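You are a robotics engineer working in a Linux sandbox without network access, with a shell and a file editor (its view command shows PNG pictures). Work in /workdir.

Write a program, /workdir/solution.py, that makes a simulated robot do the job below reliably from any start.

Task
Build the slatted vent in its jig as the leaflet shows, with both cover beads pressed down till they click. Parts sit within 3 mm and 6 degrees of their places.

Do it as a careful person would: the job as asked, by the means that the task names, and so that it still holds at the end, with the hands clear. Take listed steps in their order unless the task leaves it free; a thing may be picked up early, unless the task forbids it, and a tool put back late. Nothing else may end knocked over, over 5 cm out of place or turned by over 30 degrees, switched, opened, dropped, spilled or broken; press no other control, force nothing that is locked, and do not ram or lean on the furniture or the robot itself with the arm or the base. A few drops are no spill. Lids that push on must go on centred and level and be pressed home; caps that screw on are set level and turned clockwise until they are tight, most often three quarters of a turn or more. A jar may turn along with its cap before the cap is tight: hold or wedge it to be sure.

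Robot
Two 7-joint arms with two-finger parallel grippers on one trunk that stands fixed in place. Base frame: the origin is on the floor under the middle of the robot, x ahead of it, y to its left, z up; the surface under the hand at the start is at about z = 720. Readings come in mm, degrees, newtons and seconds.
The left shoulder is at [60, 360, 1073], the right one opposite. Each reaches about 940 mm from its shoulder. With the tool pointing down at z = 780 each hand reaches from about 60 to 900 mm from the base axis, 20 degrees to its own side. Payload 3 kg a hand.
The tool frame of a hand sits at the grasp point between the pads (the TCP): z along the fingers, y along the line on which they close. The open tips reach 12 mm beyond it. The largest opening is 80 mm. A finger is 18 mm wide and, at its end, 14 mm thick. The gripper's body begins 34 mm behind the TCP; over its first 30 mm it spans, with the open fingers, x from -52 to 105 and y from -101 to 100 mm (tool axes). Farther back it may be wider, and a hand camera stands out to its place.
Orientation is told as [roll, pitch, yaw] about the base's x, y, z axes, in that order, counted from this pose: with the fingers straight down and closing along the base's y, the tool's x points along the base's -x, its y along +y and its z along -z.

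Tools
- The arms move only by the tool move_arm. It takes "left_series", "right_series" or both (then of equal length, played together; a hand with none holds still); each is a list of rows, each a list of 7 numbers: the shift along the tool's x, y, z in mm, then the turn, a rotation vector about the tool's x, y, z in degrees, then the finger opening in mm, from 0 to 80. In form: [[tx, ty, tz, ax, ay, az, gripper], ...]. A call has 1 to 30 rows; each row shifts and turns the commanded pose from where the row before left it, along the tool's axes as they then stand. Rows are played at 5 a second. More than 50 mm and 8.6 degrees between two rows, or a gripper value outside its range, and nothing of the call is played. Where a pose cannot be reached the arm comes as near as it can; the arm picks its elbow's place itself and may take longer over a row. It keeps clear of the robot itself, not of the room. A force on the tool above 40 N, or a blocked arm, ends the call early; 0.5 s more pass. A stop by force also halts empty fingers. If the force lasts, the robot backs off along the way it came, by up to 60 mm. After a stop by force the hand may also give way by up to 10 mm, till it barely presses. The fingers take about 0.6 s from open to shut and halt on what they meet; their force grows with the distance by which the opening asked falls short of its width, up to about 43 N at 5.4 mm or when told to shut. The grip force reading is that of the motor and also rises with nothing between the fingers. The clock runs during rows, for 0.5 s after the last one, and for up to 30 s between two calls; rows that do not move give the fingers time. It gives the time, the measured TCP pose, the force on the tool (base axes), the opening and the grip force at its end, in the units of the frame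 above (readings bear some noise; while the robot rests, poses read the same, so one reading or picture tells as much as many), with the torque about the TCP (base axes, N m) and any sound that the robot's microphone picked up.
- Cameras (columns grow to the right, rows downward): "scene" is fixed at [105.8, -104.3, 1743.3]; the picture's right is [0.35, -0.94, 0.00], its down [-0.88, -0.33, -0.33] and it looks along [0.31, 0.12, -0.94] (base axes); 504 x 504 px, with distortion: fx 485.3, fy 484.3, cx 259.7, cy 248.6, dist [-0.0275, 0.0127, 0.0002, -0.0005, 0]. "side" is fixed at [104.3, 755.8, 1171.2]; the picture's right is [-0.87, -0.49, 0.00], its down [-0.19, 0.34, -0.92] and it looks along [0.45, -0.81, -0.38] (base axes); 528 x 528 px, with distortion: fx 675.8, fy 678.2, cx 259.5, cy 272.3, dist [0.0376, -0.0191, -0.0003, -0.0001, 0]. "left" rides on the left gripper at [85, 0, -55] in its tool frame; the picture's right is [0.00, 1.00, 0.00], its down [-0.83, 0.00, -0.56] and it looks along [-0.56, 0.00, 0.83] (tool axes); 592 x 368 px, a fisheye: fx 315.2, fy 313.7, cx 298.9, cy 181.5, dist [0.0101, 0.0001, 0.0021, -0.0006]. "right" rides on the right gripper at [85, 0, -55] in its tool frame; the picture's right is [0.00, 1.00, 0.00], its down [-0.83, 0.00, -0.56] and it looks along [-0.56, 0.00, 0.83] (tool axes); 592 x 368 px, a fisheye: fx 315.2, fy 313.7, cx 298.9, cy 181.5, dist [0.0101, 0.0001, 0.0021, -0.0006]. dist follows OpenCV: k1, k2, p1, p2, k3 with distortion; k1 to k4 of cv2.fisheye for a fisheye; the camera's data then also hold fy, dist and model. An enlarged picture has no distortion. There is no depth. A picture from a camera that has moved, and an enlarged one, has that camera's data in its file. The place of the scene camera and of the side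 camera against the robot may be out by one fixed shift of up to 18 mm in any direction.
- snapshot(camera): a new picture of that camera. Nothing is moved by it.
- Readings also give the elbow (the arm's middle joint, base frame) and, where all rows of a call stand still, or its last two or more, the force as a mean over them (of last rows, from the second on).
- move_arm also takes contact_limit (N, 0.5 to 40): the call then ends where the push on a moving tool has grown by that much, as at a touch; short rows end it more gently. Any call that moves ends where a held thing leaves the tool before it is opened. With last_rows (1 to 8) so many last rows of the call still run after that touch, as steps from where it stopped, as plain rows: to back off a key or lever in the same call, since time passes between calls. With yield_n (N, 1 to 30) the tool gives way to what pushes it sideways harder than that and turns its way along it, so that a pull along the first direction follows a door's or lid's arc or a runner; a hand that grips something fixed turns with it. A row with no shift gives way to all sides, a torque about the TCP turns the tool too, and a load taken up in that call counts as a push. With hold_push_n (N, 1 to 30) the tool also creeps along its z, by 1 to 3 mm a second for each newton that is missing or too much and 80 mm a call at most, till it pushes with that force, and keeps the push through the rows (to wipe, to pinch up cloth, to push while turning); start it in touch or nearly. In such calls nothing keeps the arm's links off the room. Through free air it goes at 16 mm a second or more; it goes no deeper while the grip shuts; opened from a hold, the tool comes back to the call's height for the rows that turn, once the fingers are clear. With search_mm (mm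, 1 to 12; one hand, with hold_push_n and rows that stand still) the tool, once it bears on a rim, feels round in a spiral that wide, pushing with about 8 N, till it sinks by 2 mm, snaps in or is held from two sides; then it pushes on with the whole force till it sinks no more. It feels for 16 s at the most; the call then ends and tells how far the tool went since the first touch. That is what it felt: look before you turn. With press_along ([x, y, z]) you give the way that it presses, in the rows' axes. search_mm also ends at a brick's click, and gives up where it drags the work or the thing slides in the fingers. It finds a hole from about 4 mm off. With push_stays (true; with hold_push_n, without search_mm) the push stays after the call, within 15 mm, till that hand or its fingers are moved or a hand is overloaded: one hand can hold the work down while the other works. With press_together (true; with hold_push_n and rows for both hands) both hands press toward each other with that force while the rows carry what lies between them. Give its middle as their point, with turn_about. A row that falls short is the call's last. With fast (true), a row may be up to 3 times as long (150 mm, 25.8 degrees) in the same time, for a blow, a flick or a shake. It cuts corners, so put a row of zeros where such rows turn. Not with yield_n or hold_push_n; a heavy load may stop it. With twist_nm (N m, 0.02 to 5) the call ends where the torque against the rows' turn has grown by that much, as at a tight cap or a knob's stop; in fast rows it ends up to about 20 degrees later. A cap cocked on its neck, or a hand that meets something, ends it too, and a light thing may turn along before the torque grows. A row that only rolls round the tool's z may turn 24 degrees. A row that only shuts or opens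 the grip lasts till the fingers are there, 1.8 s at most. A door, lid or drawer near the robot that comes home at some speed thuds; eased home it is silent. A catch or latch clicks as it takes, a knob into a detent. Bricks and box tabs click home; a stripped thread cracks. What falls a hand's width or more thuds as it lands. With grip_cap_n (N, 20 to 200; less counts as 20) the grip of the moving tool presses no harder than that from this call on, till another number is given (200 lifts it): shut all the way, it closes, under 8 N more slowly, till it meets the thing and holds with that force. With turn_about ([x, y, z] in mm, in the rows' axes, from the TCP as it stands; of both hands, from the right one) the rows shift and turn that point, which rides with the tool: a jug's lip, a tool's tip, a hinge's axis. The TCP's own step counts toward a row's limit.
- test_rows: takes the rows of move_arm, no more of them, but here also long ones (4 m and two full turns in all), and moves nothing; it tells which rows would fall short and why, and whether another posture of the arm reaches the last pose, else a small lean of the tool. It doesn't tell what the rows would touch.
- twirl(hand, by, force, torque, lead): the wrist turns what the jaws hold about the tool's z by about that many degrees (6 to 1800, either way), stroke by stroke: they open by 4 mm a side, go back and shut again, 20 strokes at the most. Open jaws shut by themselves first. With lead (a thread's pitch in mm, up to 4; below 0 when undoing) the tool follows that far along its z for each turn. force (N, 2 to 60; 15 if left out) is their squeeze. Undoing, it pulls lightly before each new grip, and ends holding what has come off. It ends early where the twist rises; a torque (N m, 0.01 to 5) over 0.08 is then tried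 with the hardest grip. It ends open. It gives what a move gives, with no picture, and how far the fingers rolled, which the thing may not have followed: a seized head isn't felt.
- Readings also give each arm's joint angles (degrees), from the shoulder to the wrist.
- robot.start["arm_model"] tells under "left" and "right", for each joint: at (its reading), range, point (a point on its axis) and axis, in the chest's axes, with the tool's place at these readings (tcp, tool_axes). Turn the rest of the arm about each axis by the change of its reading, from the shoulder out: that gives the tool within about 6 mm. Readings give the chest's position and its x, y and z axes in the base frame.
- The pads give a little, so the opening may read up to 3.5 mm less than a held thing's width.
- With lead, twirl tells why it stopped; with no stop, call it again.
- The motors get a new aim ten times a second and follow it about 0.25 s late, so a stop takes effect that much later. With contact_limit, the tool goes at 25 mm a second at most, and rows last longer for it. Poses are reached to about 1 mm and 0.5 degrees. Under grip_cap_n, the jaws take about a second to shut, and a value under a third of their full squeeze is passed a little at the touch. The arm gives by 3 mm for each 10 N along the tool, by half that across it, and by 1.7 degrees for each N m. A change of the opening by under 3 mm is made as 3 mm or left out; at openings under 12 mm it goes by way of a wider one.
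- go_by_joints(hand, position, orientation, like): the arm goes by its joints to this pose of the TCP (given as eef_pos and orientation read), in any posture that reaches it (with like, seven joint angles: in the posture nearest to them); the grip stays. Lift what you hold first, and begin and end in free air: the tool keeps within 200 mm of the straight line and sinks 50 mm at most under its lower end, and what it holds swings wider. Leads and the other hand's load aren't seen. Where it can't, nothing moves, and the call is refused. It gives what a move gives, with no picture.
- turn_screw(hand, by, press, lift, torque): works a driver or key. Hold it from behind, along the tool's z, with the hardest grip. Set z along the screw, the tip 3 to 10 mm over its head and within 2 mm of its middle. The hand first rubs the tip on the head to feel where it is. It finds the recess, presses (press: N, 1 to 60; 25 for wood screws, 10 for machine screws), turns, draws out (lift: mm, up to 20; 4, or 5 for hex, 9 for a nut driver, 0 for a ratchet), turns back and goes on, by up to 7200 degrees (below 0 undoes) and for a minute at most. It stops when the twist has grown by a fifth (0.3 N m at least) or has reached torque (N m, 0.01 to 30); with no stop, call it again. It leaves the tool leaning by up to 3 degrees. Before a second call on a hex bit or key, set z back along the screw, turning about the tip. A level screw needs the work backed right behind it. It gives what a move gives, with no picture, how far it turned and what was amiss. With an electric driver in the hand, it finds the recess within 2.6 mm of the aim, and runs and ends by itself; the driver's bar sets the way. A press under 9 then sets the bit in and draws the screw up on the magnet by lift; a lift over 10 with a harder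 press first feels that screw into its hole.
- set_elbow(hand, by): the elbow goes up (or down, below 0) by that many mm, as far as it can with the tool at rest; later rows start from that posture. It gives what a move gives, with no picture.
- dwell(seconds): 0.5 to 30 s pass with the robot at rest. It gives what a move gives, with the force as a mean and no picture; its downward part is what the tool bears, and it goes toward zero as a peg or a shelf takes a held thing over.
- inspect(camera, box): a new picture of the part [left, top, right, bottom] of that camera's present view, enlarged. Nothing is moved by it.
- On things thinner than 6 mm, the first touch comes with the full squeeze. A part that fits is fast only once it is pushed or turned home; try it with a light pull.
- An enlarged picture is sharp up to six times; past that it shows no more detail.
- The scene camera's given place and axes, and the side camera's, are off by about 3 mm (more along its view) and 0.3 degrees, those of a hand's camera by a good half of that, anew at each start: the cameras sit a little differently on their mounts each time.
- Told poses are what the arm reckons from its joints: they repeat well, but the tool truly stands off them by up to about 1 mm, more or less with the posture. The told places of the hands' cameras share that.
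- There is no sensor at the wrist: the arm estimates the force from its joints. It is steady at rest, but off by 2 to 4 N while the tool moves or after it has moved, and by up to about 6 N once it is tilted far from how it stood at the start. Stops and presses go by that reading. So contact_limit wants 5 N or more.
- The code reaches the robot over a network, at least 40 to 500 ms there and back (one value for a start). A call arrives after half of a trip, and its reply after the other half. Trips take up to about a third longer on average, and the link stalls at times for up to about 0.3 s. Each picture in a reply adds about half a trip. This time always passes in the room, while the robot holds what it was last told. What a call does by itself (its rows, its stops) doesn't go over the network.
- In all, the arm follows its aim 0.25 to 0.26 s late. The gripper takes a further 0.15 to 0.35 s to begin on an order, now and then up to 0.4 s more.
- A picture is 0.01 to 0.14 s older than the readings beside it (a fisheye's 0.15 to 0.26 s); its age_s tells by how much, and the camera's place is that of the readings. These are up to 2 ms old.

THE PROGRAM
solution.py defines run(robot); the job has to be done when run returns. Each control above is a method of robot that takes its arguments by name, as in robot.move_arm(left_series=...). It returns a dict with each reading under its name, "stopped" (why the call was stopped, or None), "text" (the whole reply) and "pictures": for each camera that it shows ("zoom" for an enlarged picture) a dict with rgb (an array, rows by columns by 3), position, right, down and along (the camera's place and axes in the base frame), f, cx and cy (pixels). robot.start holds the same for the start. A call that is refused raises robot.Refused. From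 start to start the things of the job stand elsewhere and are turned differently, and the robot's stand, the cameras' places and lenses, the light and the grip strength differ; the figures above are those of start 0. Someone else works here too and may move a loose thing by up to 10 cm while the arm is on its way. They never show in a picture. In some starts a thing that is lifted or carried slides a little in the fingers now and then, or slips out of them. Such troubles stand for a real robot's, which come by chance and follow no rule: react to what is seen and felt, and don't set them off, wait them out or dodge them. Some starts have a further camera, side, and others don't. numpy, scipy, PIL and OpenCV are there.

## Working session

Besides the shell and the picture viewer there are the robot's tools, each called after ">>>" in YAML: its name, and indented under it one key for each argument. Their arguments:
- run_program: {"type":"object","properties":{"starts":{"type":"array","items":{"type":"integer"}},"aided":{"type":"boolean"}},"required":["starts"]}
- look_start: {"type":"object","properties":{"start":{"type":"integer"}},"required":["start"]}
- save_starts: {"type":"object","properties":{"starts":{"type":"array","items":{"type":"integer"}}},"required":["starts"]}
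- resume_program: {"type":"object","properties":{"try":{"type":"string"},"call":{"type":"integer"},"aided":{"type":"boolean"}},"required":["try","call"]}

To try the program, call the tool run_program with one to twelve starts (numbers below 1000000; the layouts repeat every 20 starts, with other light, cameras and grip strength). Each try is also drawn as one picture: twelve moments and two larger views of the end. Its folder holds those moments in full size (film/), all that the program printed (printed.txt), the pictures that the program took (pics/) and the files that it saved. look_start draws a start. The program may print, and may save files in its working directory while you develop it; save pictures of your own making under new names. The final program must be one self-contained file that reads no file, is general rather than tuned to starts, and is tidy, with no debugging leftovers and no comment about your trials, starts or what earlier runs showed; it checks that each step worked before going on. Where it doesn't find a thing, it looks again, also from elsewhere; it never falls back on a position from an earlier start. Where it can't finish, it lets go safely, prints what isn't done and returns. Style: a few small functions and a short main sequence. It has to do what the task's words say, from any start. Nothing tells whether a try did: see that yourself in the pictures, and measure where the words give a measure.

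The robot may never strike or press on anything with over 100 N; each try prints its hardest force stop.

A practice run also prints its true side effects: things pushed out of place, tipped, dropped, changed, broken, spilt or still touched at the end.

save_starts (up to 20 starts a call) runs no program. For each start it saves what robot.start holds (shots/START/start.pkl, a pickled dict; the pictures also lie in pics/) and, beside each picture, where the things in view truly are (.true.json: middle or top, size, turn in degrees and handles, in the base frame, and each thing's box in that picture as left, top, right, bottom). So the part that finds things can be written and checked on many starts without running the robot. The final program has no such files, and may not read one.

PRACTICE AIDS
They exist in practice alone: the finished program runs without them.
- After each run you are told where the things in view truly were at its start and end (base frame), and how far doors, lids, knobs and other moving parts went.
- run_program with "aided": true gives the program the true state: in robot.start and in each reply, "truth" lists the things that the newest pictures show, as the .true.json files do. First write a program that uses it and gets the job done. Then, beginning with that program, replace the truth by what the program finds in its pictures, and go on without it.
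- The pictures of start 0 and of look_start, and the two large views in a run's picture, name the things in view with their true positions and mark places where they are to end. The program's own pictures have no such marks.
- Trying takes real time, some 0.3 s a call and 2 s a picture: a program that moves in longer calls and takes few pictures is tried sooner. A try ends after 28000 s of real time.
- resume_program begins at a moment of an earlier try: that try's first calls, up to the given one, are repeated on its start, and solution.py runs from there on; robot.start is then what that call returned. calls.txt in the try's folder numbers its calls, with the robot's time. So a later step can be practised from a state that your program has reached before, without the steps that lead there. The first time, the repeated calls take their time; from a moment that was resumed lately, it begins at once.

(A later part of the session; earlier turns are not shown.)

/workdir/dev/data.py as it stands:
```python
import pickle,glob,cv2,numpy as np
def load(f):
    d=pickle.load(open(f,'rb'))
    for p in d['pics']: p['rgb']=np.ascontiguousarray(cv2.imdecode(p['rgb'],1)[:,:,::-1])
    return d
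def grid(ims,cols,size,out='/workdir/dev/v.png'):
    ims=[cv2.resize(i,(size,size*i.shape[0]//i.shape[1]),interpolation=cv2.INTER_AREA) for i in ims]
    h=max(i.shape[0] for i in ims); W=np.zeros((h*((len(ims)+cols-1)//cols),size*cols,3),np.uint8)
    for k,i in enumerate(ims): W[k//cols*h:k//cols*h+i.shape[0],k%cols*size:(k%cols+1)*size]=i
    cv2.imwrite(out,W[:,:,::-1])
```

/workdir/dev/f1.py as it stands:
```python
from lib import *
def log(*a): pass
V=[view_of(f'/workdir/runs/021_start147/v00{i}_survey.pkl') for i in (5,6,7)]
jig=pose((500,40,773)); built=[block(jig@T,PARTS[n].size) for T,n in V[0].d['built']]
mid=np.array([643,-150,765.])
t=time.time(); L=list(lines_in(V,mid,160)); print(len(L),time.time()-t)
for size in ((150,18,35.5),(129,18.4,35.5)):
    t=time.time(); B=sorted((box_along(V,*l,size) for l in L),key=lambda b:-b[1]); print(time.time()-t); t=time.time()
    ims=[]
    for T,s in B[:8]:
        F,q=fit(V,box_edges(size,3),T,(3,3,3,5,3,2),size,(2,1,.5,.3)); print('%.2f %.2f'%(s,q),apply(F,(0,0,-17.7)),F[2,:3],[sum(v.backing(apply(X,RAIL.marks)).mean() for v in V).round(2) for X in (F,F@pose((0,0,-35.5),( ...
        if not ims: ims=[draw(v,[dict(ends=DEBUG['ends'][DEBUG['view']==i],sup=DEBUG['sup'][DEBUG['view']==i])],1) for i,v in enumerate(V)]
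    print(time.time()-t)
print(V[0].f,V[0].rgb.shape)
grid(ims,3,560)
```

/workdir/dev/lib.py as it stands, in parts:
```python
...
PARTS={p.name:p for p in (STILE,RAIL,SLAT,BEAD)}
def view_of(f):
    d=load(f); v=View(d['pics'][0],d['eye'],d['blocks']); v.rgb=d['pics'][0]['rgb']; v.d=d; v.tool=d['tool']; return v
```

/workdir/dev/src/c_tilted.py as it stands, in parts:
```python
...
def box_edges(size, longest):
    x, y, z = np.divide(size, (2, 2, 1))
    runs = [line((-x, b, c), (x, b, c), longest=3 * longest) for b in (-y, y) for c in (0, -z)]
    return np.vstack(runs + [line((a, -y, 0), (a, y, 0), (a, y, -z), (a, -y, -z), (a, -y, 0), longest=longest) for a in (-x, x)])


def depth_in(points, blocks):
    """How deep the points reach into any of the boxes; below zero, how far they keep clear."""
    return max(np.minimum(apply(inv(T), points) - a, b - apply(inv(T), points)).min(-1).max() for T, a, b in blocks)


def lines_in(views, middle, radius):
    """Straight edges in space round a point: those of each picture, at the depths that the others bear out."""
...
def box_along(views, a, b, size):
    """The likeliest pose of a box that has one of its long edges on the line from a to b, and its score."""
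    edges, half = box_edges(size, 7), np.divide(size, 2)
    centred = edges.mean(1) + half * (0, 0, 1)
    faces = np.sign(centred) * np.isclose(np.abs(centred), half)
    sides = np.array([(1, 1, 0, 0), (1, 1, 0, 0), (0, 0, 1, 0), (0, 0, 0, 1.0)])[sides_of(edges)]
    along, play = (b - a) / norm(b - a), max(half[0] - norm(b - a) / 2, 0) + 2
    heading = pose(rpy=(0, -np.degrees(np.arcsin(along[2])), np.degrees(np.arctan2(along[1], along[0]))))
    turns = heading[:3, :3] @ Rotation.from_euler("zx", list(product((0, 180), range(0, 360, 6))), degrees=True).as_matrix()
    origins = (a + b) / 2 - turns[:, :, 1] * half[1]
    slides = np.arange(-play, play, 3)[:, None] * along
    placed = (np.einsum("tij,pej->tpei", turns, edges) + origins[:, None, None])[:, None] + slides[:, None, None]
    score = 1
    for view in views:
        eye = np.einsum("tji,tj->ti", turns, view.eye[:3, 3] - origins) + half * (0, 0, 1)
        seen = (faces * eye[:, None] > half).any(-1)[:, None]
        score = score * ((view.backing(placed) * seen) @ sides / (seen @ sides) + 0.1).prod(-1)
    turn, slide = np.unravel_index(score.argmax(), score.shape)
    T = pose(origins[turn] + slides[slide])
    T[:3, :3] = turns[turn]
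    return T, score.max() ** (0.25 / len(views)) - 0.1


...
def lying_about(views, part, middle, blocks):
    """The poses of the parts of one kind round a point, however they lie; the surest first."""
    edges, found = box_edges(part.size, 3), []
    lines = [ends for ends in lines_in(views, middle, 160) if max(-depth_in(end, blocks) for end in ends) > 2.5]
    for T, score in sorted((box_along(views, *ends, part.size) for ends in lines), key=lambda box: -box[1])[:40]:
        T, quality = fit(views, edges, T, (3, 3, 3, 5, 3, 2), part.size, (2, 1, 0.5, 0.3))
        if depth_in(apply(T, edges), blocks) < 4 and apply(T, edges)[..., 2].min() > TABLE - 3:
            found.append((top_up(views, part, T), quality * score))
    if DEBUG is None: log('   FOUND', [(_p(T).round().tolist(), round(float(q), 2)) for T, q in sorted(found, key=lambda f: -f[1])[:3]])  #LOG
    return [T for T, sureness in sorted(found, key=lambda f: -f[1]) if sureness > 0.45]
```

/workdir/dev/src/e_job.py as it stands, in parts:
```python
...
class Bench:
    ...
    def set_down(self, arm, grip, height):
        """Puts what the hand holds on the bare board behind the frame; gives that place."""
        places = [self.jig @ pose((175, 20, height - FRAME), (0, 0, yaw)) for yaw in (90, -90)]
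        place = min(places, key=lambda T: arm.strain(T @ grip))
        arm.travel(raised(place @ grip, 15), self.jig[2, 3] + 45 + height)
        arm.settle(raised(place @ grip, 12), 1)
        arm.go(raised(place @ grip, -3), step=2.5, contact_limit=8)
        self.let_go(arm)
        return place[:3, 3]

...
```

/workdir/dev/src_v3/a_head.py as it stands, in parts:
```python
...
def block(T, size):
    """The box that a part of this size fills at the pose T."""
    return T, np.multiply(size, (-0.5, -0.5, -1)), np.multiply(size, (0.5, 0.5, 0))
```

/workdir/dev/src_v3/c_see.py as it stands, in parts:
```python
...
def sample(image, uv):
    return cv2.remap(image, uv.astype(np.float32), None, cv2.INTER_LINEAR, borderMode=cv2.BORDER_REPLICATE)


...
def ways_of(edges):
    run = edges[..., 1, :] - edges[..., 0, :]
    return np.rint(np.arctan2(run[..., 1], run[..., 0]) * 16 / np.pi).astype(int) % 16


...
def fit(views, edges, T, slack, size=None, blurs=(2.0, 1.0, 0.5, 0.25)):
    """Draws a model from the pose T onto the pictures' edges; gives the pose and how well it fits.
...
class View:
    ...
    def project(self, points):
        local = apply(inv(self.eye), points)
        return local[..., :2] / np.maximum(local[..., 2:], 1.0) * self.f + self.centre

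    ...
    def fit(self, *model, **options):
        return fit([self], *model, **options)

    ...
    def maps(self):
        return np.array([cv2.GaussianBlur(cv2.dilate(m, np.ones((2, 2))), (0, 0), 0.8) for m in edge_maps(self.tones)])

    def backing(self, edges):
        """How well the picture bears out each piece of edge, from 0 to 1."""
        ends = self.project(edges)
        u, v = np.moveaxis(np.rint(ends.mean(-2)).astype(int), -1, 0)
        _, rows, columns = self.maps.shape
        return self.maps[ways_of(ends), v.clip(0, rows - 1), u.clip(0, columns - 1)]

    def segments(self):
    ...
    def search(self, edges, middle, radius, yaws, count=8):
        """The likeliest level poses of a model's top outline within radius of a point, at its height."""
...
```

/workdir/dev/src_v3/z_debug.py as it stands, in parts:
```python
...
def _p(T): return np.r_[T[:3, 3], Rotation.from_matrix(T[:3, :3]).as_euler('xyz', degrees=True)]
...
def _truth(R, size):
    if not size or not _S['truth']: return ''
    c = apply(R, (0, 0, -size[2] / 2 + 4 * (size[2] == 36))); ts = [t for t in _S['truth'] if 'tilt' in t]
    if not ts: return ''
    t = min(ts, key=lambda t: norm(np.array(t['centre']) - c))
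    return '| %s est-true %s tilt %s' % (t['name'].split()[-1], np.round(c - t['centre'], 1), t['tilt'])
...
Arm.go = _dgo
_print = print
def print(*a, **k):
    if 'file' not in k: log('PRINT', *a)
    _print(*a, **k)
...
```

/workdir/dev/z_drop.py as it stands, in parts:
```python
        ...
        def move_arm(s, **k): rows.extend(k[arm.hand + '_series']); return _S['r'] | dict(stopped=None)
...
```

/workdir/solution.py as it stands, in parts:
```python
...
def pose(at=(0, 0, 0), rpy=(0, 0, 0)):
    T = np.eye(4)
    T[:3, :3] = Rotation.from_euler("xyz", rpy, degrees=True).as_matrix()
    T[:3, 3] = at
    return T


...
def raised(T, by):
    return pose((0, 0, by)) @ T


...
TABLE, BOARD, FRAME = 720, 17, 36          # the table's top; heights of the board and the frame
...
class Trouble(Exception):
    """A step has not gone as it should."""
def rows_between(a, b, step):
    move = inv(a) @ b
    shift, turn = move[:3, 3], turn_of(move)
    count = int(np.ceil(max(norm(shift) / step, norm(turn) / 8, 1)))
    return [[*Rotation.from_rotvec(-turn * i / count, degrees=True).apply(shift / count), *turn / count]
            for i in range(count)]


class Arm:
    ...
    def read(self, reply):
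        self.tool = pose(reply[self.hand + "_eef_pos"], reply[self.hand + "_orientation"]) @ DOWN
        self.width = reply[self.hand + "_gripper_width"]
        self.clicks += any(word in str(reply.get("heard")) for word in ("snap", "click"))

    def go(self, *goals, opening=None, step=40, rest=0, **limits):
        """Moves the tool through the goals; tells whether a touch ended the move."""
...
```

View /workdir/dev/v.png

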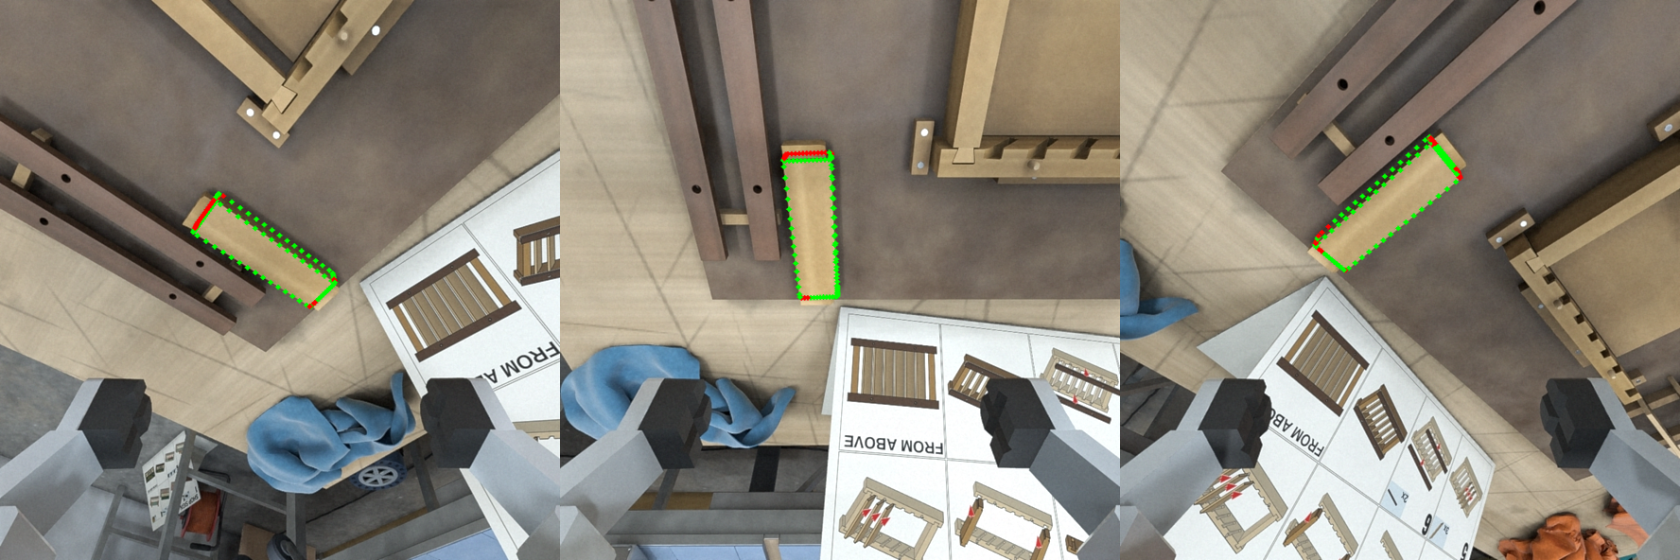

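```bash
cd /workdir/dev; python - <<'E'
p='/workdir/dev/src/c_see.py'; s=open(p).read()
s=s.replace('''    def backing(self, edges):
        """How well the picture bears out each piece of edge, from 0 to 1."""
        ends = self.project(edges)
        u, v = np.moveaxis(np.rint(ends.mean(-2)).astype(int), -1, 0)
        _, rows, columns = self.maps.shape
        return self.maps[ways_of(ends), v.clip(0, rows - 1), u.clip(0, columns - 1)]
''','''    def backing(self, edges, shifts=0):
        """How well the picture bears out each piece of edge, from 0 to 1."""
        u, v = np.moveaxis(np.rint(self.project(edges.mean(-2) + shifts)).astype(int), -1, 0)
        _, rows, columns = self.maps.shape
        return self.maps[ways_of(self.project(edges)), v.clip(0, rows - 1), u.clip(0, columns - 1)]
''')
open(p,'w').write(s)
p='/workdir/dev/src/c_tilted.py'; s=open(p).read()
s=s.replace('''    placed = (np.einsum("tij,pej->tpei", turns, edges) + origins[:, None, None])[:, None] + slides[:, None, None]
''','''    placed = np.einsum("tij,pej->tpei", turns, edges) + origins[:, None, None]
''').replace("view.backing(placed) * seen","view.backing(placed[:, None], slides[:, None]) * seen").replace("box_edges(size, 7)","box_edges(size, 9)")
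open(p,'w').write(s)
p='/workdir/dev/src/e_job.py'; s=open(p).read()
s=s.replace("pose((175, 20, height - FRAME)","pose((160, 0, height - FRAME)")
s=s.replace('''        arm.go(raised(place @ grip, -3), step=2.5, contact_limit=8)
''','''        if not arm.go(raised(place @ grip, -10), step=2.5, contact_limit=8):
            raise Trouble("the board is not felt")
''')
s=s.replace("sureness > 0.45","sureness > 0.42")
open(p,'w').write(s)
E
sed -i 's/sureness > 0.45/sureness > 0.42/' src/c_tilted.py; OMP_NUM_THREADS=1 python f1.py | sed -n '1,3p;12,13p'
cat > z_drop2.py <<'E'

# ---- induced drops
import random
_rng = random.Random(); _plan = {}
_go2 = Arm.go
def _dropping_go(self, *goals, **k):
    b = _S['bench']; f = sys._getframe(1); who = f.f_code.co_name
    mode = _plan.get(len(b.built))
    if mode and b.taken and b.taken[0] is self and goals and ((who == 'pick' and mode != 'carry') or (who == 'travel' and mode == 'carry')):
        del _plan[len(b.built)]
        rows = [r for p, q in zip((self.tool, *goals), goals) for r in rows_between(p, q, k.get('step', 40))] + [[0] * 6] * 3
        n = _rng.randrange(1, len(rows) - 2); w = self.width + 10
        if mode == 'topple':
            s = _rng.choice((-1, 1)); rows = rows[:3] + [[0, 0, 0, 7 * s, 0, 0]] * 4 + [[0] * 6] * 3; n = 7
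        rows = [[*map(float, r), 0.0 if i < n else w] for i, r in enumerate(rows[:n + 3])]
        self.read(self.robot.move_arm(**{self.hand + '_series': rows[:30]})); self.opening = 0; _go2(self, rest=4)
        raise Trouble(f'DROP {len(b.built)} {mode} {n}')
    return _go2(self, *goals, **k)
Arm.go = _dropping_go
_run0 = _run
def _run(robot):
    _rng.seed(int(robot.start['left_eef_pos'][0] * 10) + SEED)
    for i in _rng.sample(range(11), COUNT): _plan[i] = _rng.choice(['lift', 'carry', 'carry', 'topple'])
    log('PLAN', _plan); _run0(robot)
E
cat > drop.sh <<'E'
#!/bin/bash
/workdir/dev/build.sh debug; echo "SEED, COUNT = $1, $2" >> /workdir/solution.py; cat /workdir/dev/z_drop2.py >> /workdir/solution.py
E
chmod +x drop.sh
python - <<'E'
p='/workdir/dev/src/z_debug.py'; s=open(p).read()
s=s.replace("_print = print\n",'''_stray = Bench.find_stray
def _dstray(self, part, spot):
    n = _N[0]; T = _stray(self, part, spot); key = part.name.split()[-1]
    log('   STRAY', key, 'views', _N[0], 'spot', np.round(spot), '->', None if T is None else _p(T).round(), '' if T is None else _truth(T, part.size), 'TRUTH', [(t['centre'], t['yaw'], t['tilt']) for t in _S['truth'] or [] if key in t['name'] and t.get('tilt') not in (0, 39, 40, 41)])
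    return T
Bench.find_stray = _dstray
_print = print
''')
open(p,'w').write(s)
E
./drop.sh 0 4
```

```text
164 1.108452320098877
6.896465539932251
0.77 0.65 [ 642.7  -177.91  746.5 ] [-0.01  1.    0.02] [np.float32(1.71), np.float32(0.93)]
5.916085243225098
0.76 0.66 [ 642.54 -177.83  747.04] [ 0.01  1.   -0.02] [np.float32(0.93), np.float32(1.71)]
882 /workdir/solution.py
```

>>> run_program:
  starts: [200,201,202,203,205,206,209,213]
  aided: true

```text
start 200: the program ran to its end; ended at 852 s after 519 calls; force stops 1, the hardest at 40 N; side effects: none; picture: runs/022_start200/film.png
truly, at the start (base frame, mm): far vent stile middle [622.0, 176.0, 759.0], turned -86.0 degrees; dovetailed rail middle [411.0, -359.0, 738.0], turned -58.0 degrees; dovetailed rail middle [367.0, -167.0, 755.0], turned 82.0 degrees; vent slat middle [345.0, 275.0, 754.0], turned 0.0 degrees; vent slat middle [387.0, 275.0, 754.0], turned 0.0 degrees; vent slat middle [429.0, 275.0, 754.0], turned 0.0 degrees; vent slat middle [471.0, 275.0, 754.0], turned 0.0 degrees; vent slat middle [513.0, 275.0, 754.0], turned 0.0 degrees; vent slat middle [555.0, 275.0, 754.0], turned 0.0 degrees; walnut cover bead middle [440.0, -218.0, 753.0], turned 0.0 degrees; walnut cover bead middle [440.0, -265.0, 753.0], turned 0.0 degrees; vent leaflet middle [788.0, 43.0, 853.0], turned -93.0 degrees; folded orange t-shirt middle [470.0, 611.0, 749.0], turned -89.0 degrees; folded orange t-shirt middle [476.0, 603.0, 729.0], turned -91.0 degrees; vent kit board middle [460.0, 40.0, 734.0], turned -90.0 degrees; orange t-shirt middle [774.0, 619.0, 763.0], its own corners (two of the hem, then the upper outer ends) [[684.0, 595.0, 723.0], [780.0, 630.0, 722.0],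 [687.0, 509.0, 729.0], [707.0, 676.0, 721.0]], the middle of its top edge [877.0, 588.0, 722.0], 12% lying open
truly, at the end (base frame, mm): far vent stile middle [476.0, 40.0, 759.0], turned -90.0 degrees; dovetailed rail middle [400.0, 147.0, 755.0], turned 90.0 degrees; dovetailed rail middle [401.0, -69.0, 755.0], turned -90.0 degrees; vent slat middle [345.0, 275.0, 754.0], turned 0.0 degrees; vent slat middle [561.0, 38.0, 755.0], turned 0.0 degrees; vent slat middle [429.0, 275.0, 754.0], turned 0.0 degrees; vent slat middle [400.0, -36.0, 756.0], turned 90.0 degrees; vent slat middle [399.0, -6.0, 756.0], turned 90.0 degrees; vent slat middle [400.0, 24.0, 756.0], turned 90.0 degrees; walnut cover bead middle [440.0, -218.0, 753.0], turned 0.0 degrees; walnut cover bead middle [440.0, -265.0, 753.0], turned 0.0 degrees; folded orange t-shirt middle [470.0, 611.0, 749.0], turned -89.0 degrees; folded orange t-shirt middle [476.0, 603.0, 729.0], turned -91.0 degrees; orange t-shirt middle [774.0, 619.0, 763.0], its own corners (two of the hem, then the upper outer ends) [[684.0, 595.0, 723.0], [780.0, 630.0, 722.0], [687.0, 509.0, 729.0], [707.0, 676.0, 721.0]], the middle of its top edge [877.0, 588.0, 722.0], 12% lying open
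truly, parts that move: first castor fork turns from 0 (shut) to 360 (open) degrees: -0 at the start, -0.1 to -0 on the way, -0.1 at the end
DROP 2 carry 1
DROP 3 topple 7
right arm falls 360 mm short
DROP 7 lift 2
the fallen slat is not in the fingers
the fallen slat is not in the fingers
left arm stopped: stopped in row 1 (left hand): the force on the tool passed its limit at 40 N (the readings are from after the stop); the commanded pose is now the measured one
the fallen slat is not in the fingers
the fallen slat is not in the fingers
the fallen slat is not in the fingers
the fallen slat is not in the fingers
Not done: a slat could not be fitted
calls 519 pics 85 sim 852 real 909

start 201: the program ran to its end; ended at 776 s after 475 calls; force stops 1, the hardest at 40 N; side effects: none; picture: runs/022_start201/film.png
truly, at the start (base frame, mm): far vent stile middle [610.0, -10.0, 759.0], turned -90.0 degrees; dovetailed rail middle [453.0, -233.0, 755.0], turned -91.0 degrees; dovetailed rail middle [490.0, -411.0, 738.0], turned 89.0 degrees; vent slat middle [395.0, 225.0, 754.0], turned 0.0 degrees; vent slat middle [437.0, 225.0, 754.0], turned 0.0 degrees; vent slat middle [479.0, 225.0, 754.0], turned 0.0 degrees; vent slat middle [521.0, 225.0, 754.0], turned 0.0 degrees; vent slat middle [563.0, 225.0, 754.0], turned 0.0 degrees; vent slat middle [605.0, 225.0, 754.0], turned 0.0 degrees; walnut cover bead middle [490.0, -268.0, 753.0], turned 0.0 degrees; walnut cover bead middle [490.0, -315.0, 753.0], turned 0.0 degrees; vent kit board middle [510.0, -10.0, 734.0], turned -90.0 degrees; near vent stile middle [375.0, -10.0, 759.0], turned -90.0 degrees; folded orange t-shirt middle [520.0, 561.0, 749.0], turned -89.0 degrees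; folded orange t-shirt middle [526.0, 553.0, 729.0], turned -91.0 degrees; buffing cloth middle [848.0, -414.0, 739.0], its own corners [[828.0, -262.0, 729.0], [837.0, -424.0, 721.0], [895.0, -523.0, 721.0], [774.0, -386.0, 721.0]], 27% lying open
truly, at the end (base frame, mm): far vent stile middle [526.0, -10.0, 759.0], turned -90.0 degrees; dovetailed rail middle [450.0, -118.0, 755.0], turned -90.0 degrees; dovetailed rail middle [450.0, 98.0, 755.0], turned 90.0 degrees; vent slat middle [450.0, 35.0, 756.0], turned 90.0 degrees; vent slat middle [451.0, 65.0, 756.0], turned 90.0 degrees; vent slat middle [449.0, -85.0, 756.0], turned 90.0 degrees; vent slat middle [450.0, -25.0, 756.0], turned 90.0 degrees; vent slat middle [450.0, 5.0, 756.0], turned 90.0 degrees; vent slat middle [450.0, -55.0, 756.0], turned 90.0 degrees; walnut cover bead middle [375.0, -10.0, 778.0], turned 90.0 degrees; walnut cover bead middle [526.0, -10.0, 778.0], turned 90.0 degrees; folded orange t-shirt middle [520.0, 561.0, 749.0], turned -89.0 degrees; folded orange t-shirt middle [526.0, 553.0, 729.0], turned -91.0 degrees
DROP 1 topple 7
DROP 6 carry 11
DROP 10 carry 13
The vent is built.
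calls 475 pics 94 sim 776 real 864

start 202: the program ran to its end; ended at 872 s after 472 calls; force stops 2, the hardest at 51 N; side effects: none; picture: runs/022_start202/film.png
truly, at the start (base frame, mm): far vent stile middle [665.0, 157.0, 759.0], turned 90.0 degrees; dovetailed rail middle [427.0, -100.0, 755.0], turned -90.0 degrees; dovetailed rail middle [593.0, -100.0, 755.0], turned -90.0 degrees; vent slat middle [395.0, 325.0, 754.0], turned 0.0 degrees; vent slat middle [437.0, 325.0, 754.0], turned 0.0 degrees; vent slat middle [479.0, 325.0, 754.0], turned 0.0 degrees; vent slat middle [521.0, 325.0, 754.0], turned 0.0 degrees; vent slat middle [563.0, 325.0, 754.0], turned 0.0 degrees; vent slat middle [605.0, 325.0, 754.0], turned 0.0 degrees; walnut cover bead middle [490.0, -168.0, 753.0], turned 0.0 degrees; walnut cover bead middle [490.0, -215.0, 753.0], turned 0.0 degrees; near vent stile middle [375.0, 90.0, 759.0], turned -90.0 degrees; vent kit board middle [510.0, 90.0, 734.0], turned -90.0 degrees; vent leaflet middle [819.0, 135.0, 853.0], turned -93.0 degrees; folded orange t-shirt middle [520.0, 661.0, 749.0], turned -89.0 degrees; folded orange t-shirt middle [526.0, 653.0, 729.0], turned -91.0 degrees
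truly, at the end (base frame, mm): far vent stile middle [526.0, 90.0, 759.0], turned -90.0 degrees; dovetailed rail middle [450.0, -18.0, 755.0], turned -90.0 degrees; dovetailed rail middle [450.0, 198.0, 755.0], turned -90.0 degrees; vent slat middle [396.0, 325.0, 754.0], turned 0.0 degrees; vent slat middle [611.0, 90.0, 754.0], turned 1.0 degrees; vent slat middle [479.0, 325.0, 754.0], turned 0.0 degrees; vent slat middle [522.0, 326.0, 754.0], turned 0.0 degrees; vent slat middle [564.0, 325.0, 754.0], turned 0.0 degrees; vent slat middle [450.0, 75.0, 756.0], turned 90.0 degrees; walnut cover bead middle [490.0, -168.0, 753.0], turned 0.0 degrees; walnut cover bead middle [490.0, -215.0, 753.0], turned 0.0 degrees; folded orange t-shirt middle [520.0, 661.0, 749.0], turned -89.0 degrees; folded orange t-shirt middle [526.0, 653.0, 729.0], turned -91.0 degrees
DROP 1 carry 19
DROP 5 lift 2
left arm stopped: stopped in row 1 (left hand): the force on the tool passed its limit at 51 N (the readings are from after the stop); the commanded pose is now the measured one
the fallen slat is not in the fingers
the fallen slat is not in the fingers
the fallen slat is not in the fingers
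the fallen slat is not in the fingers
the fingers do not get down beside the fallen slat
the fallen slat is not in the fingers
Not done: a slat could not be fitted
calls 472 pics 67 sim 872 real 901

start 203: the program ran to its end; ended at 804 s after 551 calls; force stops 0; side effects: none; picture: runs/022_start203/film.png
truly, at the start (base frame, mm): far vent stile middle [710.0, -10.0, 759.0], turned -90.0 degrees; dovetailed rail middle [527.0, -200.0, 755.0], turned -90.0 degrees; dovetailed rail middle [693.0, -200.0, 755.0], turned -90.0 degrees; vent slat middle [495.0, 225.0, 754.0], turned 0.0 degrees; vent slat middle [537.0, 225.0, 754.0], turned 0.0 degrees; vent slat middle [579.0, 225.0, 754.0], turned 0.0 degrees; vent slat middle [621.0, 225.0, 754.0], turned 0.0 degrees; vent slat middle [663.0, 225.0, 754.0], turned 0.0 degrees; vent slat middle [705.0, 225.0, 754.0], turned 0.0 degrees; walnut cover bead middle [590.0, -268.0, 753.0], turned 0.0 degrees; walnut cover bead middle [590.0, -315.0, 753.0], turned 0.0 degrees; near vent stile middle [475.0, -10.0, 759.0], turned -90.0 degrees; vent kit board middle [610.0, -10.0, 734.0], turned -90.0 degrees; folded orange t-shirt middle [620.0, 561.0, 749.0], turned -89.0 degrees; folded orange t-shirt middle [626.0, 553.0, 729.0], turned -91.0 degrees; vent leaflet middle [911.0, -22.0, 853.0], turned -95.0 degrees
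truly, at the end (base frame, mm): far vent stile middle [626.0, -11.0, 759.0], turned -90.0 degrees; dovetailed rail middle [551.0, -118.0, 755.0], turned -90.0 degrees; dovetailed rail middle [551.0, 98.0, 755.0], turned -90.0 degrees; vent slat middle [550.0, 35.0, 756.0], turned 90.0 degrees; vent slat middle [550.0, 5.0, 756.0], turned -90.0 degrees; vent slat middle [550.0, 65.0, 756.0], turned -90.0 degrees; vent slat middle [550.0, -85.0, 756.0], turned 90.0 degrees; vent slat middle [551.0, -25.0, 756.0], turned 90.0 degrees; vent slat middle [550.0, -55.0, 756.0], turned -90.0 degrees; walnut cover bead middle [475.0, -10.0, 778.0], turned 90.0 degrees; walnut cover bead middle [626.0, -11.0, 778.0], turned 90.0 degrees; folded orange t-shirt middle [620.0, 561.0, 749.0], turned -89.0 degrees; folded orange t-shirt middle [626.0, 553.0, 729.0], turned -91.0 degrees
DROP 5 topple 7
the fallen slat is not in the fingers
DROP 7 carry 10
DROP 9 carry 13
The vent is built.
calls 550 pics 100 sim 804 real 919

start 205: the program ran to its end; ended at 667 s after 478 calls; force stops 0; side effects: none; picture: runs/022_start205/film.png
truly, at the start (base frame, mm): far vent stile middle [710.0, -10.0, 759.0], turned -90.0 degrees; dovetailed rail middle [497.0, -217.0, 755.0], turned 95.0 degrees; dovetailed rail middle [693.0, -200.0, 755.0], turned -90.0 degrees; vent slat middle [495.0, 225.0, 754.0], turned 0.0 degrees; vent slat middle [537.0, 225.0, 754.0], turned 0.0 degrees; vent slat middle [579.0, 225.0, 754.0], turned 0.0 degrees; vent slat middle [621.0, 225.0, 754.0], turned 0.0 degrees; vent slat middle [663.0, 225.0, 754.0], turned 0.0 degrees; vent slat middle [705.0, 225.0, 754.0], turned 0.0 degrees; walnut cover bead middle [590.0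, -268.0, 753.0], turned 0.0 degrees; walnut cover bead middle [590.0, -315.0, 753.0], turned 0.0 degrees; near vent stile middle [475.0, -10.0, 759.0], turned -90.0 degrees; vent kit board middle [610.0, -10.0, 734.0], turned -90.0 degrees
truly, at the end (base frame, mm): far vent stile middle [626.0, -10.0, 759.0], turned -90.0 degrees; dovetailed rail middle [551.0, -118.0, 755.0], turned 90.0 degrees; dovetailed rail middle [550.0, 98.0, 755.0], turned -90.0 degrees; vent slat middle [550.0, 34.0, 756.0], turned -90.0 degrees; vent slat middle [550.0, -26.0, 756.0], turned 90.0 degrees; vent slat middle [551.0, -56.0, 756.0], turned 90.0 degrees; vent slat middle [550.0, -86.0, 756.0], turned -90.0 degrees; vent slat middle [550.0, 4.0, 756.0], turned 90.0 degrees; vent slat middle [550.0, 64.0, 756.0], turned 90.0 degrees; walnut cover bead middle [475.0, -10.0, 778.0], turned 90.0 degrees; walnut cover bead middle [626.0, -10.0, 778.0], turned 90.0 degrees; folded orange t-shirt middle [620.0, 561.0, 749.0], turned -89.0 degrees; folded orange t-shirt middle [626.0, 553.0, 729.0], turned -91.0 degrees
DROP 3 topple 7
DROP 6 carry 1
DROP 8 carry 1
The vent is built.
calls 478 pics 94 sim 667 real 760

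start 206: the program ran to its end; ended at 1465 s after 775 calls; force stops 0; side effects: none; picture: runs/022_start206/film.png
truly, at the start (base frame, mm): far vent stile middle [560.0, -10.0, 759.0], turned -90.0 degrees; dovetailed rail middle [336.0, -197.0, 755.0], turned -111.0 degrees; dovetailed rail middle [543.0, -200.0, 755.0], turned -90.0 degrees; vent slat middle [345.0, 225.0, 754.0], turned 0.0 degrees; vent slat middle [387.0, 225.0, 754.0], turned 0.0 degrees; vent slat middle [429.0, 225.0, 754.0], turned 0.0 degrees; vent slat middle [471.0, 225.0, 754.0], turned 0.0 degrees; vent slat middle [513.0, 225.0, 754.0], turned 0.0 degrees; vent slat middle [555.0, 225.0, 754.0], turned 0.0 degrees; walnut cover bead middle [440.0, -268.0, 753.0], turned 0.0 degrees; walnut cover bead middle [440.0, -315.0, 753.0], turned 0.0 degrees; vent leaflet middle [783.0, 79.0, 853.0], turned -94.0 degrees; vent kit board middle [460.0, -10.0, 734.0], turned -90.0 degrees; near vent stile middle [325.0, -10.0, 759.0], turned -90.0 degrees; folded orange t-shirt middle [470.0, 561.0, 749.0], turned -89.0 degrees; folded orange t-shirt middle [476.0, 553.0, 729.0], turned -91.0 degrees
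truly, at the end (base frame, mm): far vent stile middle [476.0, -10.0, 759.0], turned -90.0 degrees; dovetailed rail middle [401.0, -118.0, 755.0], turned -90.0 degrees; dovetailed rail middle [401.0, 98.0, 755.0], turned -90.0 degrees; vent slat middle [401.0, 35.0, 756.0], turned -90.0 degrees; vent slat middle [401.0, 65.0, 756.0], turned 90.0 degrees; vent slat middle [401.0, 5.0, 756.0], turned -90.0 degrees; vent slat middle [400.0, -85.0, 756.0], turned 90.0 degrees; vent slat middle [401.0, -25.0, 756.0], turned 90.0 degrees; vent slat middle [400.0, -55.0, 756.0], turned 90.0 degrees; walnut cover bead middle [476.0, -10.0, 778.0], turned 90.0 degrees; walnut cover bead middle [325.0, -10.0, 778.0], turned 90.0 degrees; folded orange t-shirt middle [470.0, 561.0, 749.0], turned -89.0 degrees; folded orange t-shirt middle [476.0, 553.0, 729.0], turned -91.0 degrees; orange t-shirt middle [775.0, 569.0, 763.0], its own corners (two of the hem, then the upper outer ends) [[684.0, 545.0, 723.0], [780.0, 580.0, 722.0], [687.0, 459.0, 729.0], [707.0, 626.0, 721.0]], the middle of its top edge [878.0, 537.0, 722.0], 12% lying open
truly, parts that move: first castor wheel turns from 0 (shut) to 360 (open) degrees: 0 at the start, 0 to 0 on the way, 0 at the end; first castor fork turns from 0 (shut) to 360 (open) degrees: -0 at the start, -0 to -0 on the way, -0 at the end
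DROP 2 lift 2
DROP 7 carry 2
DROP 9 lift 4
the fallen slat is not in the fingers
the fallen slat is not in the fingers
the fallen slat is not in the fingers
DROP 10 carry 5
The vent is built.
calls 775 pics 124 sim 1465 real 1452

start 209: the program ran to its end; ended at 1011 s after 649 calls; force stops 0; side effects: none; picture: runs/022_start209/film.png
truly, at the start (base frame, mm): far vent stile middle [660.0, 90.0, 759.0], turned -90.0 degrees; dovetailed rail middle [550.0, -305.0, 738.0], turned -38.0 degrees; dovetailed rail middle [587.0, -119.0, 755.0], turned -91.0 degrees; vent slat middle [445.0, 325.0, 754.0], turned 0.0 degrees; vent slat middle [487.0, 325.0, 754.0], turned 0.0 degrees; vent slat middle [529.0, 325.0, 754.0], turned 0.0 degrees; vent slat middle [571.0, 325.0, 754.0], turned 0.0 degrees; vent slat middle [613.0, 325.0, 754.0], turned 0.0 degrees; vent slat middle [655.0, 325.0, 754.0], turned 0.0 degrees; walnut cover bead middle [540.0, -168.0, 753.0], turned 0.0 degrees; walnut cover bead middle [540.0, -215.0, 753.0], turned 0.0 degrees; near vent stile middle [425.0, 90.0, 759.0], turned -90.0 degrees; vent kit board middle [560.0, 90.0, 734.0], turned -90.0 degrees; folded orange t-shirt middle [570.0, 661.0, 749.0], turned -89.0 degrees; folded orange t-shirt middle [576.0, 653.0, 729.0], turned -91.0 degrees; vent leaflet middle [851.0, 182.0, 853.0], turned -87.0 degrees
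truly, at the end (base frame, mm): far vent stile middle [576.0, 90.0, 759.0], turned -90.0 degrees; dovetailed rail middle [500.0, 198.0, 755.0], turned 90.0 degrees; dovetailed rail middle [500.0, -18.0, 755.0], turned -90.0 degrees; vent slat middle [500.0, 14.0, 756.0], turned 90.0 degrees; vent slat middle [500.0, 104.0, 756.0], turned -90.0 degrees; vent slat middle [499.0, 164.0, 756.0], turned 90.0 degrees; vent slat middle [500.0, 134.0, 756.0], turned 90.0 degrees; vent slat middle [500.0, 44.0, 756.0], turned 90.0 degrees; vent slat middle [500.0, 74.0, 756.0], turned -90.0 degrees; walnut cover bead middle [425.0, 89.0, 778.0], turned 90.0 degrees; walnut cover bead middle [576.0, 90.0, 778.0], turned 90.0 degrees; folded orange t-shirt middle [570.0, 661.0, 749.0], turned -89.0 degrees; folded orange t-shirt middle [576.0, 653.0, 729.0], turned -91.0 degrees
DROP 3 lift 1
DROP 4 topple 7
DROP 5 carry 6
DROP 9 topple 7
The vent is built.
calls 649 pics 112 sim 1011 real 1084

start 213: the program ran to its end; ended at 704 s after 436 calls; force stops 0; side effects: none; picture: runs/022_start213/film.png
truly, at the start (base frame, mm): far vent stile middle [710.0, -10.0, 759.0], turned -90.0 degrees; dovetailed rail middle [527.0, -200.0, 755.0], turned -90.0 degrees; dovetailed rail middle [693.0, -200.0, 755.0], turned -90.0 degrees; vent slat middle [495.0, 225.0, 754.0], turned 0.0 degrees; vent slat middle [537.0, 225.0, 754.0], turned 0.0 degrees; vent slat middle [579.0, 225.0, 754.0], turned 0.0 degrees; vent slat middle [621.0, 225.0, 754.0], turned 0.0 degrees; vent slat middle [663.0, 225.0, 754.0], turned 0.0 degrees; vent slat middle [705.0, 225.0, 754.0], turned 0.0 degrees; walnut cover bead middle [590.0, -268.0, 753.0], turned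 0.0 degrees; walnut cover bead middle [590.0, -315.0, 753.0], turned 0.0 degrees; vent kit board middle [610.0, -10.0, 734.0], turned -90.0 degrees; near vent stile middle [475.0, -10.0, 759.0], turned -90.0 degrees; buffing cloth middle [948.0, -414.0, 739.0], its own corners [[928.0, -262.0, 729.0], [937.0, -424.0, 721.0], [995.0, -523.0, 721.0], [874.0, -386.0, 721.0]], 27% lying open
truly, at the end (base frame, mm): far vent stile middle [626.0, -10.0, 759.0], turned -90.0 degrees; dovetailed rail middle [550.0, -118.0, 755.0], turned -90.0 degrees; dovetailed rail middle [550.0, 98.0, 755.0], turned -90.0 degrees; vent slat middle [710.0, -10.0, 754.0], turned 0.0 degrees; vent slat middle [537.0, 225.0, 754.0], turned 0.0 degrees; vent slat middle [579.0, 226.0, 754.0], turned 0.0 degrees; vent slat middle [621.0, 225.0, 754.0], turned 0.0 degrees; vent slat middle [663.0, 225.0, 754.0], turned 0.0 degrees; vent slat middle [550.0, -25.0, 756.0], turned -90.0 degrees; walnut cover bead middle [590.0, -268.0, 753.0], turned 0.0 degrees; walnut cover bead middle [590.0, -315.0, 753.0], turned 0.0 degrees; folded orange t-shirt middle [620.0, 561.0, 749.0], turned -89.0 degrees; folded orange t-shirt middle [626.0, 553.0, 729.0], turned -91.0 degrees
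truly, parts that move: first castor wheel turns from 0 (shut) to 360 (open) degrees: 0 at the start, 0 to 0 on the way, 0 at the end; first castor fork turns from 0 (shut) to 360 (open) degrees: -0 at the start, -0 to -0 on the way, -0 at the end
right arm stopped: stopped in row 1 (right hand): the held thing left the tool; the commanded pose is now the measured one
DROP 4 topple 7
the fallen slat is not in the fingers
DROP 5 lift 3
the fallen slat is not in the fingers
the fallen slat is not in the fingers
the fingers do not get down beside the fallen slat
the fingers do not get down beside the fallen slat
the fallen slat is not in the fingers
the fingers do not get down beside the fallen slat
the fallen slat is not in the fingers
Not done: a slat could not be fitted
calls 435 pics 76 sim 704 real 751
```

```bash
cd /workdir/runs; cat > ../dev/sl.sh <<'E'
#!/bin/bash
grep -h 'STRAY\|PRINT\|FOUND\|take_stray\|hand_over\|set_down\|REACH\|REFUSED\|force on' $1/log.txt | sed -e 's/\.0,/,/g; s/\.0\]/]/g; s/  */ /g; s/PRINT/#/; s/guarded //; s/, /,/g' | grep -v 'FOUND \[\]' | cut -c1-${2:-200}
E
chmod +x ../dev/sl.sh; for s in 200 202 213; do echo == $s; ../dev/sl.sh 022_start$s | grep -v FOUND | head -24; done
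```

```text
== 200
 50.1 call 37 stop: stopped in row 2 (left hand): the force on the tool changed by as much heard: None [475.8,39.5,765.8] [-1.9,-3.3,0.2]
 90.6 # DROP 2 carry 1
113.6 STRAY rail views 16 spot [ 371. -155. 834.] -> None TRUTH []
187.4 # DROP 3 topple 7
208.1 STRAY rail views 28 spot [ 411. -358. 802.] -> [ 437. -405. 731. 89. 1. 28.] | rail est-true [0.1 0.3 1.4] tilt 90 TRUTH [([428,-390,729],118,90)]
228.6 REACH right hand row 7 (row 7: joint 2,7 at its end (1 is at the shoulder); short by 22.0 mm and 8.0 degrees)
229.4 REACH right hand row 1 (row 1: joint 2,7 at its end (1 is at the shoulder); short by 21.0 mm and 7.0 degrees)
230.3 REACH right hand row 1 (row 1: joint 2,7 at its end (1 is at the shoulder); short by 21.0 mm and 8.0 degrees)
231.2 REACH right hand row 1 (row 1: joint 2,7 at its end (1 is at the shoulder); short by 20.0 mm and 8.0 degrees)
232.0 REACH right hand row 1 (row 1: joint 2,7 at its end (1 is at the shoulder); short by 20.0 mm and 8.0 degrees)
233.1 REACH right hand row 1 (row 1: joint 2,7 at its end (1 is at the shoulder); short by 20.0 mm and 8.0 degrees)
233.1 # right arm falls 360 mm short
255.5 STRAY rail views 31 spot [ 475. -326. 911.] -> [ 436. -405. 730. -91. -1. -152.] | rail est-true [-0.1 -0.3 1.4] tilt 90 TRUTH [([428,-389,729],118,90)]
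302.0 call 194 stop: stopped in row 8 (left hand): the force on the tool changed by as much heard: None [561.8,89.4,772.7] [0.6,-0.3,0.8]
319.6 STRAY rail views 34 spot [561. 40. 773.] -> None TRUTH []
492.3 # DROP 7 lift 2
510.5 STRAY slat views 64 spot [387. 274. 819.] -> [387. 278. 776. 5. -7. -90.] | slat est-true [1.1 1.6 4.7] tilt 0 TRUTH []
536.1 call 355 stop: stopped in row 6 (left hand): the force on the tool changed by as much heard: None [560.9,41.5,776.6] [1.2,-0.8,1]
554.8 STRAY slat views 67 spot [561. 40. 772.] -> [721. 38. 780. -49. -16. 80.] | leaflet est-true [-53.8 -3.7 -84.2] tilt 0 TRUTH []
570.5 call 377 stop: stopped in row 5 (left hand): the force on the tool changed by as much heard: None [715,32.1,798.6] [1.2,-0.1,0.8]
583.3 # the fallen slat is not in the fingers
602.1 STRAY slat views 70 spot [723. 38. 783.] -> [708. -30. 775. -17. -1. 91.] | leaflet est-true [-103.2 -71.9 -94.7] tilt 0 TRUTH []
627.5 # the fallen slat is not in the fingers
646.5 STRAY slat views 73 spot [707. -31. 777.] -> [750. 33. 786. 33. 22. -95.] | leaflet est-true [-57.9 -4.1 -80.2] tilt 0 TRUTH []
== 202
 47.5 # DROP 1 carry 19
 65.9 STRAY stile views 9 spot [542. 98. 827.] -> [553. 95. 786. -4. 5. -43.] | stile est-true [1. 0.4 0.8] tilt 7 TRUTH [([550,95,771],-43,7)]
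 98.2 call 53 stop: stopped in row 8 (left hand): the force on the tool changed by as much heard: None [611.5,93.9,775.2] [-0.8,0.5,1.3]
115.8 STRAY stile views 12 spot [611. 91. 774.] -> None TRUTH []
313.6 # DROP 5 lift 2
334.0 STRAY slat views 43 spot [563. 325. 819.] -> [519. 344. 741. 87. 6. 90.] | slat est-true [-19.6 19.1 -14.1] tilt 0 TRUTH []
350.6 call 211 stop: stopped in row 8 (left hand): the force on the tool changed by as much heard: None [500.1,395.8,751.8] [-1.7,0.1,1.1]
363.5 call 217 stop: stopped in row 2 (left hand): the force on the tool changed by as much heard: None [499.4,296.2,785.4] [-1,-1,-1.2]
373.9 call 222 stop: stopped in row 1 (left hand): the force on the tool passed its limit a heard: None [499.7,375.6,786.2] [-2.1,-1.2,0.4]
373.9 # left arm stopped: stopped in row 1 (left hand): the force on the tool passed its limit at 51 N (the readings are from after the stop); the commanded pose is now the measured one
390.1 STRAY slat views 46 spot [500. 376. 786.] -> [438. 325. 773. -6. -1. 90.] | slat est-true [2.8 0.2 1.3] tilt 0 TRUTH []
419.3 call 245 stop: stopped in row 8 (left hand): the force on the tool changed by as much heard: None [612.2,92,773] [1.4,-1.1,-0.9]
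439.9 STRAY slat views 49 spot [611. 91. 773.] -> [693. 63. 772. -33. -7. 92.] | slat est-true [ 91.7 -24.1 2.7] tilt 0 TRUTH []
461.1 # the fallen slat is not in the fingers
484.2 STRAY slat views 52 spot [695. 61. 773.] -> [708. 203. 776. -21. -5. 90.] | slat est-true [103.2 115.6 4.4] tilt 0 TRUTH []
507.8 # the fallen slat is not in the fingers
527.5 STRAY slat views 55 spot [707. 201. 776.] -> [707. 62. 765. -20. -7. 90.] | slat est-true [101.9 -24.5 -6.1] tilt 0 TRUTH []
555.5 call 316 stop: stopped in row 8 (left hand): the force on the tool changed by as much heard: None [705.8,62.5,771.5] [1.5,-1.5,1.1]
570.2 call 324 stop: stopped in row 8 (right hand): the force on the tool changed by as muc heard: None [705.6,35.9,771.2] [0.3,-0.7,3]
586.0 # the fallen slat is not in the fingers
604.7 STRAY slat views 58 spot [707. 89. 770.] -> [609. 91. 740. -89. -2. -90.] | slat est-true [1. 0.7 0.1] tilt 90 TRUTH [([591,90,740],-1,90)]
665.1 call 372 stop: stopped in row 9 (left hand): the force on the tool changed by as much heard: None [611.2,143.5,774] [-1.2,-0.2,-0.1]
683.9 STRAY slat views 61 spot [611. 91. 773.] -> [693. 45. 778. -35. 3. 86.] | slat est-true [ 91.6 -46. 9.3] tilt 180 TRUTH [([611,90,754],1,180)]
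706.1 # the fallen slat is not in the fingers
== 213
 53.6 # right arm stopped: stopped in row 1 (right hand): the held thing left the tool; the commanded pose is now the measured one
 71.1 STRAY stile views 10 spot [710. -10. 815.] -> None TRUTH []
113.0 call 70 stop: stopped in row 2 (right hand): the force on the tool changed by as muc heard: None [625.6,-9.4,764.9] [-4.5,-1.9,1.3]
146.4 call 97 stop: stopped in row 17 (right hand): the force on the tool changed by as mu heard: None [550.2,-117.6,773.7] [-1.6,0,4.4]
210.1 # DROP 4 topple 7
226.4 STRAY slat views 34 spot [705. 224. 808.] -> [729. 225. 752. 90. 0. 90.] | slat est-true [-0.2 -0.3 0.3] tilt 90 TRUTH [([712,225,752],-15,90)]
270.6 call 181 stop: stopped in row 9 (right hand): the force on the tool changed by as muc heard: None [710.3,-62.4,773.2] [-0.7,-0.3,1.7]
288.6 STRAY slat views 37 spot [710. -10. 772.] -> [801. 80. 782. -38. -4. 95.] | slat est-true [102.6 92.9 14.6] tilt 0 TRUTH []
307.9 # the fallen slat is not in the fingers
325.6 STRAY slat views 40 spot [802. 78. 783.] -> None TRUTH []
392.6 # DROP 5 lift 3
409.8 STRAY slat views 52 spot [578. 224. 819.] -> [494. 226. 776. 1. 2. -90.] | slat est-true [-0.6 1.3 4.1] tilt 0 TRUTH []
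433.2 call 284 stop: stopped in row 7 (left hand): the force on the tool changed by as much heard: None [711.3,-9.3,776.3] [-0.5,-1,0.3]
454.2 STRAY slat views 55 spot [710. -10. 772.] -> [827. -90. 752. -41. 0. 92.] | slat est-true [127.9 -79.5 -16.1] tilt 0 TRUTH []
467.1 call 305 stop: stopped in row 8 (right hand): the force on the tool changed by as muc heard: None [829.2,-90.7,753.4] [-1.7,-0.4,-0.2]
468.7 # the fallen slat is not in the fingers
486.7 STRAY slat views 58 spot [829. -91. 754.] -> [834. -70. 776. -19. -2. 93.] | slat est-true [128.8 -59.7 4.1] tilt 0 TRUTH []
506.7 # the fallen slat is not in the fingers
510.5 REFUSED go_by_joints it found no way there; nothing moved
513.1 REACH right hand row 10 (row 10: the arm is stretched; short by 3.0 mm and 4.0 degrees)
514.3 REACH right hand row 3 (row 3: the arm is stretched; short by 3.0 mm and 4.0 degrees)
522.7 STRAY slat views 61 spot [834. -72. 776.] -> [875. 8. 783. 35. 23. -90.] | leaflet est-true [-58. -4.5 -82.8] tilt 0 TRUTH []
522.7 # the fingers do not get down beside the fallen slat
548.4 STRAY slat views 64 spot [ 795. -118. 972.] -> [835. -17. 760. -26. -0. 93.] | slat est-true [132. -6.8 -11. ] tilt 0 TRUTH []
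```

```bash
cd /workdir/dev; cat > f2.py <<'E'
from lib import *
import re,os
def triples(pat):
    for d in sorted(glob.glob(pat)):
        for l in open(d+'/log.txt'):
            m=re.search(r'STRAY (\w+) views (\d+) spot \[(.*?)\]',l)
            if m: yield d,m.group(1),int(m.group(2)),np.array([float(x) for x in m.group(3).split()])
KEY={p.name.split()[-1]:p for p in PARTS.values()}
def setup(c):
    d,key,n,spot=c; fs=[f for f in sorted(glob.glob(d+'/v*_survey.pkl')) if int(f.split('/v')[-1][:3])<=n][-3:]
    V=[view_of(f) for f in fs]; jig=V[0].d['jig']; built=[block(jig@T,PARTS[k].size) for T,k in V[0].d['built']]
    tr={t['name']+str(t['centre']):t for v in V for t in v.d['truth'] if key in t['name']}
    return V,jig,built,KEY[key],list(tr.values())
def one(c):
    V,jig,built,part,tr=setup(c); mid=np.array([*c[3][:2],765]); E=box_edges(part.size,3)
    L=[e for e in lines_in(V,mid,160) if max(-depth_in(p,built) for p in e)>2.5]
    B=sorted((box_along(V,*e,part.size) for e in L),key=lambda b:-b[1])[:70]
    return c,[(*fit(V,E,T,(3,3,3,5,3,2),part.size,(2,1,.5,.3)),s) for T,s in B]
if __name__=='__main__':
    from multiprocessing import Pool
    C=list(triples(sys.argv[1])); print(len(C))
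    pickle.dump(Pool(2).map(one,C,1),open(sys.argv[2],'wb'))
E
time OMP_NUM_THREADS=1 timeout 575 python f2.py '/workdir/runs/022_*' c22.pkl
```

```text
77
real	5m25.162s
user	10m32.751s
sys	0m7.250s
```

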